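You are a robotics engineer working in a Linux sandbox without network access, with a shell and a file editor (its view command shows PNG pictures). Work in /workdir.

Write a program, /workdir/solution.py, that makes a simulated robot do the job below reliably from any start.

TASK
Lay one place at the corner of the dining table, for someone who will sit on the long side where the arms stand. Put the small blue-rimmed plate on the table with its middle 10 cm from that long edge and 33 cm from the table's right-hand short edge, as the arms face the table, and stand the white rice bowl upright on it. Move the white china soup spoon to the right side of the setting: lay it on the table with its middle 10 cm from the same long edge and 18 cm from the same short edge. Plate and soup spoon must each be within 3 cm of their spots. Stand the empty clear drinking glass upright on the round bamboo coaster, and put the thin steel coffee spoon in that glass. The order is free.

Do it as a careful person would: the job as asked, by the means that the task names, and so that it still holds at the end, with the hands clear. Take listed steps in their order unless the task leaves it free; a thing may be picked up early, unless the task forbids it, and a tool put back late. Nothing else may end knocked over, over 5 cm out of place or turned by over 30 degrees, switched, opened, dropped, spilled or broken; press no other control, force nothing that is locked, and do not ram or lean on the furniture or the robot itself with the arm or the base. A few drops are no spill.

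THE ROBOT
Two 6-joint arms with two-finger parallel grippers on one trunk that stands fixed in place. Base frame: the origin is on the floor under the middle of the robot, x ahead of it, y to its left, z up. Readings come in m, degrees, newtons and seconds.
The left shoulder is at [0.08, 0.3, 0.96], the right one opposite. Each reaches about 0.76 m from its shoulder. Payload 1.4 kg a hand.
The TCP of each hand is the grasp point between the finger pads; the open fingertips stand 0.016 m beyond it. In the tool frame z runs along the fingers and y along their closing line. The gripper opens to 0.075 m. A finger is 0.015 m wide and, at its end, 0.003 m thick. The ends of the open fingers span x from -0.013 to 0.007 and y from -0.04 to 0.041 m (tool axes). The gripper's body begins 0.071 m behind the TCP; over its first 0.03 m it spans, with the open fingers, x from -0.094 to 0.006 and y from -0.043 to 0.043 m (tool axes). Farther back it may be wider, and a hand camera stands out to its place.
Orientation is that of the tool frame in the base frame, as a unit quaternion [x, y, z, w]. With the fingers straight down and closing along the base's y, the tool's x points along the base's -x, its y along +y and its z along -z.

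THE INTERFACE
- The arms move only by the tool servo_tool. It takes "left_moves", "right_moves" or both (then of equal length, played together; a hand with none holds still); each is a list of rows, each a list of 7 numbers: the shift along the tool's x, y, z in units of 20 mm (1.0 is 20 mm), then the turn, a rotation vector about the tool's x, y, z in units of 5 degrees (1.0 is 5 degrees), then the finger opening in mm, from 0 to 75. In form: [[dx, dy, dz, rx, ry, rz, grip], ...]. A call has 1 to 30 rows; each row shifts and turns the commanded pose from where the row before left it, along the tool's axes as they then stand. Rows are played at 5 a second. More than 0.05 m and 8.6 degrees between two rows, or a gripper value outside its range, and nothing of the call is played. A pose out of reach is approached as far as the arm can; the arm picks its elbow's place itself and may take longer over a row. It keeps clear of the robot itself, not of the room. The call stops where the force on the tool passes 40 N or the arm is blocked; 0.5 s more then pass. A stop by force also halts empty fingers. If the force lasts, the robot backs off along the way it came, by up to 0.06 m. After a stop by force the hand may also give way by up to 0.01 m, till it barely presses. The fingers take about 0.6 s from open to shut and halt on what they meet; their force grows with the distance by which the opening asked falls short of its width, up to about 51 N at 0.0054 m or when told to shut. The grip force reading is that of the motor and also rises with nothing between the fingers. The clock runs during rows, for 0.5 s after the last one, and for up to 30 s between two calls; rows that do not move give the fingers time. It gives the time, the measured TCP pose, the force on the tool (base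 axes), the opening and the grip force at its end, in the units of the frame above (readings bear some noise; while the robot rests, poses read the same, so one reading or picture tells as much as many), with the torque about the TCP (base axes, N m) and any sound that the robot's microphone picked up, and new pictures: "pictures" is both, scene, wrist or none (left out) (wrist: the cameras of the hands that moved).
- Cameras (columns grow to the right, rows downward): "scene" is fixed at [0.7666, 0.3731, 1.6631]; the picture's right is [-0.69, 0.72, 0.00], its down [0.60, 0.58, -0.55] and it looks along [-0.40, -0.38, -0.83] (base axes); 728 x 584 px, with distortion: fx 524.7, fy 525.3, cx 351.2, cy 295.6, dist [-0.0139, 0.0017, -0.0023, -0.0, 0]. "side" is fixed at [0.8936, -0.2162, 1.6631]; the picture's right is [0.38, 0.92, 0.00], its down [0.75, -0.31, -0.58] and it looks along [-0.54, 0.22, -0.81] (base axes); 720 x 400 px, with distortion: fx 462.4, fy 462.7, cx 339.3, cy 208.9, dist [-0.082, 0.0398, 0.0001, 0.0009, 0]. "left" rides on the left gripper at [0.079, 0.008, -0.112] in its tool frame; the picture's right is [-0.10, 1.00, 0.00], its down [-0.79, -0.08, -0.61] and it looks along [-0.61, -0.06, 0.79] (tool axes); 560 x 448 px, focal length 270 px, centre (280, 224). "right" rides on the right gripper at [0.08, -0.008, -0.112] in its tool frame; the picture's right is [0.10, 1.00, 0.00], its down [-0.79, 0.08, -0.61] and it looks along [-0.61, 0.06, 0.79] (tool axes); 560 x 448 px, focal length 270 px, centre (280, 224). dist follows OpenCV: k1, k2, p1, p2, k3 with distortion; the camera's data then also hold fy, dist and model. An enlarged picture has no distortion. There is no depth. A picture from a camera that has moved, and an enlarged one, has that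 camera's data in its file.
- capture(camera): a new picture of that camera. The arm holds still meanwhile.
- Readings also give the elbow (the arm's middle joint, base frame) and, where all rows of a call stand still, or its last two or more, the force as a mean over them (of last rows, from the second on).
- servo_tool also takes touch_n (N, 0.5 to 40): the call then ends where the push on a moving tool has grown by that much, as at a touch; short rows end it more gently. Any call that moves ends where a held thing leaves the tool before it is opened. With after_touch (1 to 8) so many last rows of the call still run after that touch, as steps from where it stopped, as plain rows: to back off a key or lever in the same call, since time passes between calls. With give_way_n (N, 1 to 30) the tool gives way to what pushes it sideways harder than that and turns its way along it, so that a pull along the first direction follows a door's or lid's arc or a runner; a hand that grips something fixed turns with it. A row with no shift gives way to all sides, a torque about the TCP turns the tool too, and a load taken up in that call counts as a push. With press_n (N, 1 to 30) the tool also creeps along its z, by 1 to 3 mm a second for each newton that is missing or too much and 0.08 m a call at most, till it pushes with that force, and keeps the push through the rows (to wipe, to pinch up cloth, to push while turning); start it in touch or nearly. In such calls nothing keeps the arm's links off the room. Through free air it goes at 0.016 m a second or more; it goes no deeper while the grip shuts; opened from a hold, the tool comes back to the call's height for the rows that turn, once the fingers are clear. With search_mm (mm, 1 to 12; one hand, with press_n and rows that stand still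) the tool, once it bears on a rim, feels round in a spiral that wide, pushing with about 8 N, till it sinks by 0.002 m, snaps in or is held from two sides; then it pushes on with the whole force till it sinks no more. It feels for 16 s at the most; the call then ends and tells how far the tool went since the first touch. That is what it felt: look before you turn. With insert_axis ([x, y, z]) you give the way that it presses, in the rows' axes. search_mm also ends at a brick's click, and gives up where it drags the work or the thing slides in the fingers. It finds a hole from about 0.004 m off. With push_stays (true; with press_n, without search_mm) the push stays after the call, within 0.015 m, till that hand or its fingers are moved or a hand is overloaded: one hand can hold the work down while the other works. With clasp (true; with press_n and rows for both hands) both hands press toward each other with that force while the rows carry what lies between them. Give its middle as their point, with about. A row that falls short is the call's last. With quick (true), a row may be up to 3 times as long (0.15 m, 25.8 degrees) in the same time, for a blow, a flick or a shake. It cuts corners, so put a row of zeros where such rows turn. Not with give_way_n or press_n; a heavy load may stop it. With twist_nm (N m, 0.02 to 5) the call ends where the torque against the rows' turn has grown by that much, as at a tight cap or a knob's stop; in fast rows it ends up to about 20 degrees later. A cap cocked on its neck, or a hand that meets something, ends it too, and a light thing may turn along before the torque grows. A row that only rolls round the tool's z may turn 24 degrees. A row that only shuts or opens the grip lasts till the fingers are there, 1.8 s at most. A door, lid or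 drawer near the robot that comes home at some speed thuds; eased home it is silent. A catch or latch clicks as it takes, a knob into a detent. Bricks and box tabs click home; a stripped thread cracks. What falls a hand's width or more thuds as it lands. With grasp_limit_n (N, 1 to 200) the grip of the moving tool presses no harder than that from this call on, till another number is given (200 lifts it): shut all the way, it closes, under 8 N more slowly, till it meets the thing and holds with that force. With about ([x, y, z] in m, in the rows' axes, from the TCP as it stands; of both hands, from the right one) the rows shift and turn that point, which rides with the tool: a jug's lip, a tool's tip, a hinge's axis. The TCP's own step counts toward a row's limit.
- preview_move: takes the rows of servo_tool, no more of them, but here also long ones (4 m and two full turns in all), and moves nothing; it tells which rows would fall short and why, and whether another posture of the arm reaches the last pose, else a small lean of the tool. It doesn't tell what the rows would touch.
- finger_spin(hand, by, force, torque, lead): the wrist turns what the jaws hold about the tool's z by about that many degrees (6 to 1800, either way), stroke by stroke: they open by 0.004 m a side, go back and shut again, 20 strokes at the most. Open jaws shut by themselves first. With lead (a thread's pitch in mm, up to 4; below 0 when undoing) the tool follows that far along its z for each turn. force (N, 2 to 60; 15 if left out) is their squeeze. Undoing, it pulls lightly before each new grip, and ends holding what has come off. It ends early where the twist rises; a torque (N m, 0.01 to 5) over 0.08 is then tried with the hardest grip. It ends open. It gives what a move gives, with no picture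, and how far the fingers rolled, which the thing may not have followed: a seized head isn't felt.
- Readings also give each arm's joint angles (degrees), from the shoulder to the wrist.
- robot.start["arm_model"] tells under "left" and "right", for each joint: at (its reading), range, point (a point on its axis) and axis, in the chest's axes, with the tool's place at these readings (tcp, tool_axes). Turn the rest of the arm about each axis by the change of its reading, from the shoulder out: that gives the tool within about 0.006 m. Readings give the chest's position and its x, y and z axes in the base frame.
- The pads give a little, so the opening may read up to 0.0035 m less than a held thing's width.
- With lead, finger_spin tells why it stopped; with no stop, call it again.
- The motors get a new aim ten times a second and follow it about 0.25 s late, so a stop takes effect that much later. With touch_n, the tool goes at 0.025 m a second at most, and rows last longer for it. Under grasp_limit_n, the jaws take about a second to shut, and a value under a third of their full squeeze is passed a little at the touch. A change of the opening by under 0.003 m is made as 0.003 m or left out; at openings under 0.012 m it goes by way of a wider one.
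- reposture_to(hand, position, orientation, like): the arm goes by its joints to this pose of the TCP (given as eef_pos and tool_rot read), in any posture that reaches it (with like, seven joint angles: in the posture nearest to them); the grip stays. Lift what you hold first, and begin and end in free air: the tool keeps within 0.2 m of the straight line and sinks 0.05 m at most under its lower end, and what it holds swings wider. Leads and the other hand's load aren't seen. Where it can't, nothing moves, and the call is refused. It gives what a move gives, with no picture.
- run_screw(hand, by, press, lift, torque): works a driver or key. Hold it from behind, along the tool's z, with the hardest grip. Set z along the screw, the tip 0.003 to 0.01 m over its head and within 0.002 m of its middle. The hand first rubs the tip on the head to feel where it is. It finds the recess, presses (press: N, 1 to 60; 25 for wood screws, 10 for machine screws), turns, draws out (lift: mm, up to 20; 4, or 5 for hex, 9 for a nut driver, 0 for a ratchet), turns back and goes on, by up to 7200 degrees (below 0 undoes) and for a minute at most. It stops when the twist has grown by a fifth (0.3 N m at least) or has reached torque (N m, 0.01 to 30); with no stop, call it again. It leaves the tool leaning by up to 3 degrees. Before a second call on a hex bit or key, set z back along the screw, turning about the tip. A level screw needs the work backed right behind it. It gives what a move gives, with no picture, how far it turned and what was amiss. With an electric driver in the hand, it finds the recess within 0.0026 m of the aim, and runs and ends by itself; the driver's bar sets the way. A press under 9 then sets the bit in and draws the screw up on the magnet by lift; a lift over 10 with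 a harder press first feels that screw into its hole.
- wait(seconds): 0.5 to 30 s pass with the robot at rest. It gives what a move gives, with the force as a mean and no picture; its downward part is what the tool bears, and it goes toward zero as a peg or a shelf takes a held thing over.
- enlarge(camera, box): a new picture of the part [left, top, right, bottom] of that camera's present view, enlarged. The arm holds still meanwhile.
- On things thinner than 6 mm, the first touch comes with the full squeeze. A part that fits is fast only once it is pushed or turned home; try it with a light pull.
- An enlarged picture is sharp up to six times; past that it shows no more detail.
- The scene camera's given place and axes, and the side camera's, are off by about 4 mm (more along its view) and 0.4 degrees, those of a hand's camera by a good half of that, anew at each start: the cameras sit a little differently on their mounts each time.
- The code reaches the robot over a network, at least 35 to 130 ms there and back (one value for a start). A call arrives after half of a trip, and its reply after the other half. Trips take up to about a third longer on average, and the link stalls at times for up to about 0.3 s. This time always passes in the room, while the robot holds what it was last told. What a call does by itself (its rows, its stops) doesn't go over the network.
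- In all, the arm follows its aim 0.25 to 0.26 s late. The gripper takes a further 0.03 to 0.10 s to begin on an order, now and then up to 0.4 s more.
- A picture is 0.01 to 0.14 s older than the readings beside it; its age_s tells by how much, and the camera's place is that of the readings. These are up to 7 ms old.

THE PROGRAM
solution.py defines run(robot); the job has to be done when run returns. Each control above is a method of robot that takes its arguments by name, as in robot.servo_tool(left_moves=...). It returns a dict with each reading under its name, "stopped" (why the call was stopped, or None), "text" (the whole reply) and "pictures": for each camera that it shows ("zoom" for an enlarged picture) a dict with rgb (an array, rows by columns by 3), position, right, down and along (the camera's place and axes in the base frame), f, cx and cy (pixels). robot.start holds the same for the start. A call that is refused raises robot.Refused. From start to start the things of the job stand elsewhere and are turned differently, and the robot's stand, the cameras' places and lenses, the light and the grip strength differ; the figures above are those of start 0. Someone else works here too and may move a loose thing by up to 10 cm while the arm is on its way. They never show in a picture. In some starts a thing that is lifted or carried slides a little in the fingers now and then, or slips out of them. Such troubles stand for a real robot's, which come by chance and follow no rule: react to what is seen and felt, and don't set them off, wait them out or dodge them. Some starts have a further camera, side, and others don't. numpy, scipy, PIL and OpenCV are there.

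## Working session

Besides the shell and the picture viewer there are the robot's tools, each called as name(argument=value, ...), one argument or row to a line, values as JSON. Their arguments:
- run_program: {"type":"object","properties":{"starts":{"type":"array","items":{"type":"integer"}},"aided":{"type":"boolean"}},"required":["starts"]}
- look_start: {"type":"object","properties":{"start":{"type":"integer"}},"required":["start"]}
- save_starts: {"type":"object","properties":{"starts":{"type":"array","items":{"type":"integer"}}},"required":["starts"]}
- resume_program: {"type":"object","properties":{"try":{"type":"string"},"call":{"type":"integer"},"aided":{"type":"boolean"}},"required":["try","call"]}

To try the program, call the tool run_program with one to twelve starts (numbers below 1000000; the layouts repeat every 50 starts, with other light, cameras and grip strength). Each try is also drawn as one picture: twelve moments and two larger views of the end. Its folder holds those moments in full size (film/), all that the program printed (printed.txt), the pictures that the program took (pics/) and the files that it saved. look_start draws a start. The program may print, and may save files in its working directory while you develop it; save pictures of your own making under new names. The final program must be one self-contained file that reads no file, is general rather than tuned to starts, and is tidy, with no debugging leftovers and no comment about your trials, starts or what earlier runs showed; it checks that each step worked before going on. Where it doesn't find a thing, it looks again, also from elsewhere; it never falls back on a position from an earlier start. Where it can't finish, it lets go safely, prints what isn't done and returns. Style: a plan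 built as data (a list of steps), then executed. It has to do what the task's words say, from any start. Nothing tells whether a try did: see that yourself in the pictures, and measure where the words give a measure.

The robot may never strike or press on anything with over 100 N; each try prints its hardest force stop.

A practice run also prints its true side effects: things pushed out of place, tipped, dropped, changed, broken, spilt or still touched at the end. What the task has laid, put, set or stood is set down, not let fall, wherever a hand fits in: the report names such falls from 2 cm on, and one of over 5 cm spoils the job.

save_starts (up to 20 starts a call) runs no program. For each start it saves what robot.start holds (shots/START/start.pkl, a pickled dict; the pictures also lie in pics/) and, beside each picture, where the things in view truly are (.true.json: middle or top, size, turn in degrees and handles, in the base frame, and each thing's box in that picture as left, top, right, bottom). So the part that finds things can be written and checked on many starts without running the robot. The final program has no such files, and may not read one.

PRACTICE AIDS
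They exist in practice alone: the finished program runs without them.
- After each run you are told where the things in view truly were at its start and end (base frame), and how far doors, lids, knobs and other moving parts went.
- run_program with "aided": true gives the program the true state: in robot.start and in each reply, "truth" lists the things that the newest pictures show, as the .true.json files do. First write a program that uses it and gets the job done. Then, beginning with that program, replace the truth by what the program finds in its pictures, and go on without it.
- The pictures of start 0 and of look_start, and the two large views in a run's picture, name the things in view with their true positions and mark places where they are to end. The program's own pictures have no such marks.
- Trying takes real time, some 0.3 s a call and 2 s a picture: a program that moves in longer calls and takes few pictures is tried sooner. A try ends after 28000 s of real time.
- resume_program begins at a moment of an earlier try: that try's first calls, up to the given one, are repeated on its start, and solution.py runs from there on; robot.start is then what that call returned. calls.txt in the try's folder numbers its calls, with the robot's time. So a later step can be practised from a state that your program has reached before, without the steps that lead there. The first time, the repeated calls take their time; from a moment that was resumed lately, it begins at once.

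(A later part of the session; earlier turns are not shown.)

run_program(
  starts=[0,1,2],
  aided=true,
)

```text
start 0: the program ran to its end; ended at 234 s after 166 calls; force stops 0; side effects: none; picture: runs/008_start0/film.png
truly, at the start (base frame, m): small plate middle [0.565, 0.199, 0.771], turned 179.0 degrees; dining table top [0.495, 0.62, 0.76], turned 0.0 degrees; child rice bowl middle [0.582, -0.2, 0.788], turned 0.0 degrees; china spoon middle [0.38, 0.159, 0.769], turned 90.0 degrees; juice glass middle [0.454, -0.283, 0.803], turned -63.0 degrees; bamboo coaster middle [0.6, -0.02, 0.763], turned 0.0 degrees; coffee spoon middle [0.461, -0.122, 0.765], turned 103.0 degrees; mangosteen middle [0.71, -0.29, 0.782], turned 0.0 degrees; guava middle [0.71, -0.18, 0.793], turned 0.0 degrees; filled dough ball middle [0.715, 0.17, 0.78], turned 0.0 degrees; stone mortar middle [0.75, 0.33, 0.796], turned 0.0 degrees; tea cup middle [0.685, -0.04, 0.783], turned 80.0 degrees; tea cup middle [0.685, 0.03, 0.783], turned 0.0 degrees; table gas stove knob middle [0.735, 0.548, 0.808], turned to 0.0 degrees (shut 0.0, open 150.0); gas lock lever middle [0.766, 0.534, 0.853], turned to 90.0 degrees (shut 0.0, open 90.0)
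truly, at the end (base frame, m): small plate middle [0.464, -0.051, 0.771], turned 145.0 degrees; dining table top [0.495, 0.62, 0.76], turned 0.0 degrees; child rice bowl middle [0.475, -0.041, 0.796], turned 18.0 degrees; china spoon middle [0.461, -0.199, 0.769], turned 18.0 degrees; juice glass middle [0.6, -0.02, 0.809], turned -39.0 degrees; bamboo coaster middle [0.6, -0.02, 0.763], turned 0.0 degrees; coffee spoon middle [0.612, -0.007, 0.835], turned -148.0 degrees
truly, parts that move: table gas stove knob turns from 0 (shut) to 150 (open) degrees: 0 at the start, 0 to 0 on the way, 0 at the end; gas lock lever turns from 0 (shut) to 90 (open) degrees: 90 at the start, 90 to 90 on the way, 90 at the end; scale needle turns from 0 (shut) to 360 (open) degrees: 0.2 at the start, 0.2 to 0.2 on the way, 0.2 at the end; scale pan slides from -2 (shut) to 22 (open) mm: 0 at the start, 0 to 0 on the way, 0 at the end
[96] the plate is no longer in its place
[166] The place is laid.

start 1: the program ran to its end; ended at 258 s after 178 calls; force stops 0; side effects: none; picture: runs/008_start1/film.png
truly, at the start (base frame, m): small plate middle [0.566, 0.178, 0.771], turned 89.0 degrees; dining table top [0.495, 0.62, 0.76], turned 0.0 degrees; child rice bowl middle [0.582, -0.2, 0.788], turned 0.0 degrees; china spoon middle [0.433, 0.114, 0.769], turned 90.0 degrees; juice glass middle [0.585, -0.326, 0.803], turned 48.0 degrees; bamboo coaster middle [0.6, -0.02, 0.763], turned 0.0 degrees; coffee spoon middle [0.469, -0.041, 0.765], turned 136.0 degrees; mangosteen middle [0.71, -0.29, 0.782], turned 0.0 degrees; guava middle [0.71, -0.18, 0.793], turned 0.0 degrees; filled dough ball middle [0.715, 0.17, 0.78], turned 0.0 degrees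; stone mortar middle [0.75, 0.33, 0.796], turned 0.0 degrees; tea cup middle [0.685, -0.04, 0.783], turned 80.0 degrees; tea cup middle [0.685, 0.03, 0.783], turned 0.0 degrees; table gas stove knob middle [0.735, 0.548, 0.808], turned to 0.0 degrees (shut 0.0, open 150.0); gas lock lever middle [0.766, 0.534, 0.853], turned to 90.0 degrees (shut 0.0, open 90.0)
truly, at the end (base frame, m): small plate middle [0.462, -0.057, 0.771], turned 57.0 degrees; dining table top [0.495, 0.62, 0.76], turned 0.0 degrees; child rice bowl middle [0.475, -0.056, 0.796], turned 4.0 degrees; china spoon middle [0.461, -0.199, 0.769], turned 18.0 degrees; juice glass middle [0.597, -0.02, 0.809], turned 83.0 degrees; bamboo coaster middle [0.598, -0.019, 0.763], turned -1.0 degrees; coffee spoon middle [0.609, -0.009, 0.834], turned -148.0 degrees
truly, parts that move: table gas stove knob turns from 0 (shut) to 150 (open) degrees: 0 at the start, 0 to 0 on the way, 0 at the end; gas lock lever turns from 0 (shut) to 90 (open) degrees: 90 at the start, 90 to 90 on the way, 90 at the end; scale needle turns from 0 (shut) to 360 (open) degrees: 0.2 at the start, 0.2 to 0.2 on the way, 0.2 at the end; scale pan slides from -2 (shut) to 22 (open) mm: 0 at the start, 0 to 0 on the way, 0 at the end
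[178] The place is laid.

start 2: the program ran to its end; ended at 236 s after 163 calls; force stops 0; side effects: none; picture: runs/008_start2/film.png
truly, at the start (base frame, m): small plate middle [0.566, 0.271, 0.771], turned -179.0 degrees; dining table top [0.495, 0.67, 0.76], turned 0.0 degrees; child rice bowl middle [0.567, -0.181, 0.788], turned 14.0 degrees; china spoon middle [0.38, 0.186, 0.769], turned 90.0 degrees; juice glass middle [0.417, -0.239, 0.803], turned 106.0 degrees; bamboo coaster middle [0.6, 0.03, 0.763], turned 0.0 degrees; coffee spoon middle [0.466, -0.016, 0.765], turned 149.0 degrees; mangosteen middle [0.71, -0.24, 0.782], turned 0.0 degrees; filled dough ball middle [0.715, 0.22, 0.78], turned 0.0 degrees; guava middle [0.71, -0.13, 0.793], turned 0.0 degrees; stone mortar middle [0.75, 0.38, 0.796], turned 0.0 degrees; tea cup middle [0.685, 0.08, 0.783], turned 0.0 degrees; tea cup middle [0.685, 0.01, 0.783], turned 80.0 degrees; tea cup middle [0.753, 0.08, 0.783], turned 40.0 degrees
truly, at the end (base frame, m): small plate middle [0.464, -0.003, 0.771], turned 152.0 degrees; dining table top [0.495, 0.67, 0.76], turned 0.0 degrees; child rice bowl middle [0.469, 0.003, 0.796], turned 44.0 degrees; china spoon middle [0.461, -0.149, 0.769], turned 23.0 degrees; juice glass middle [0.601, 0.03, 0.809], turned 137.0 degrees; bamboo coaster middle [0.6, 0.03, 0.763], turned 0.0 degrees; coffee spoon middle [0.619, 0.034, 0.835], turned -162.0 degrees
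truly, parts that move: scale needle turns from 0 (shut) to 360 (open) degrees: 0.2 at the start, 0.2 to 0.2 on the way, 0.2 at the end; scale pan slides from -2 (shut) to 22 (open) mm: 0 at the start, 0 to 0 on the way, 0 at the end; table gas stove knob turns from 0 (shut) to 150 (open) degrees: 0 at the start, 0 to 0 on the way, 0 at the end
[163] The place is laid.
```

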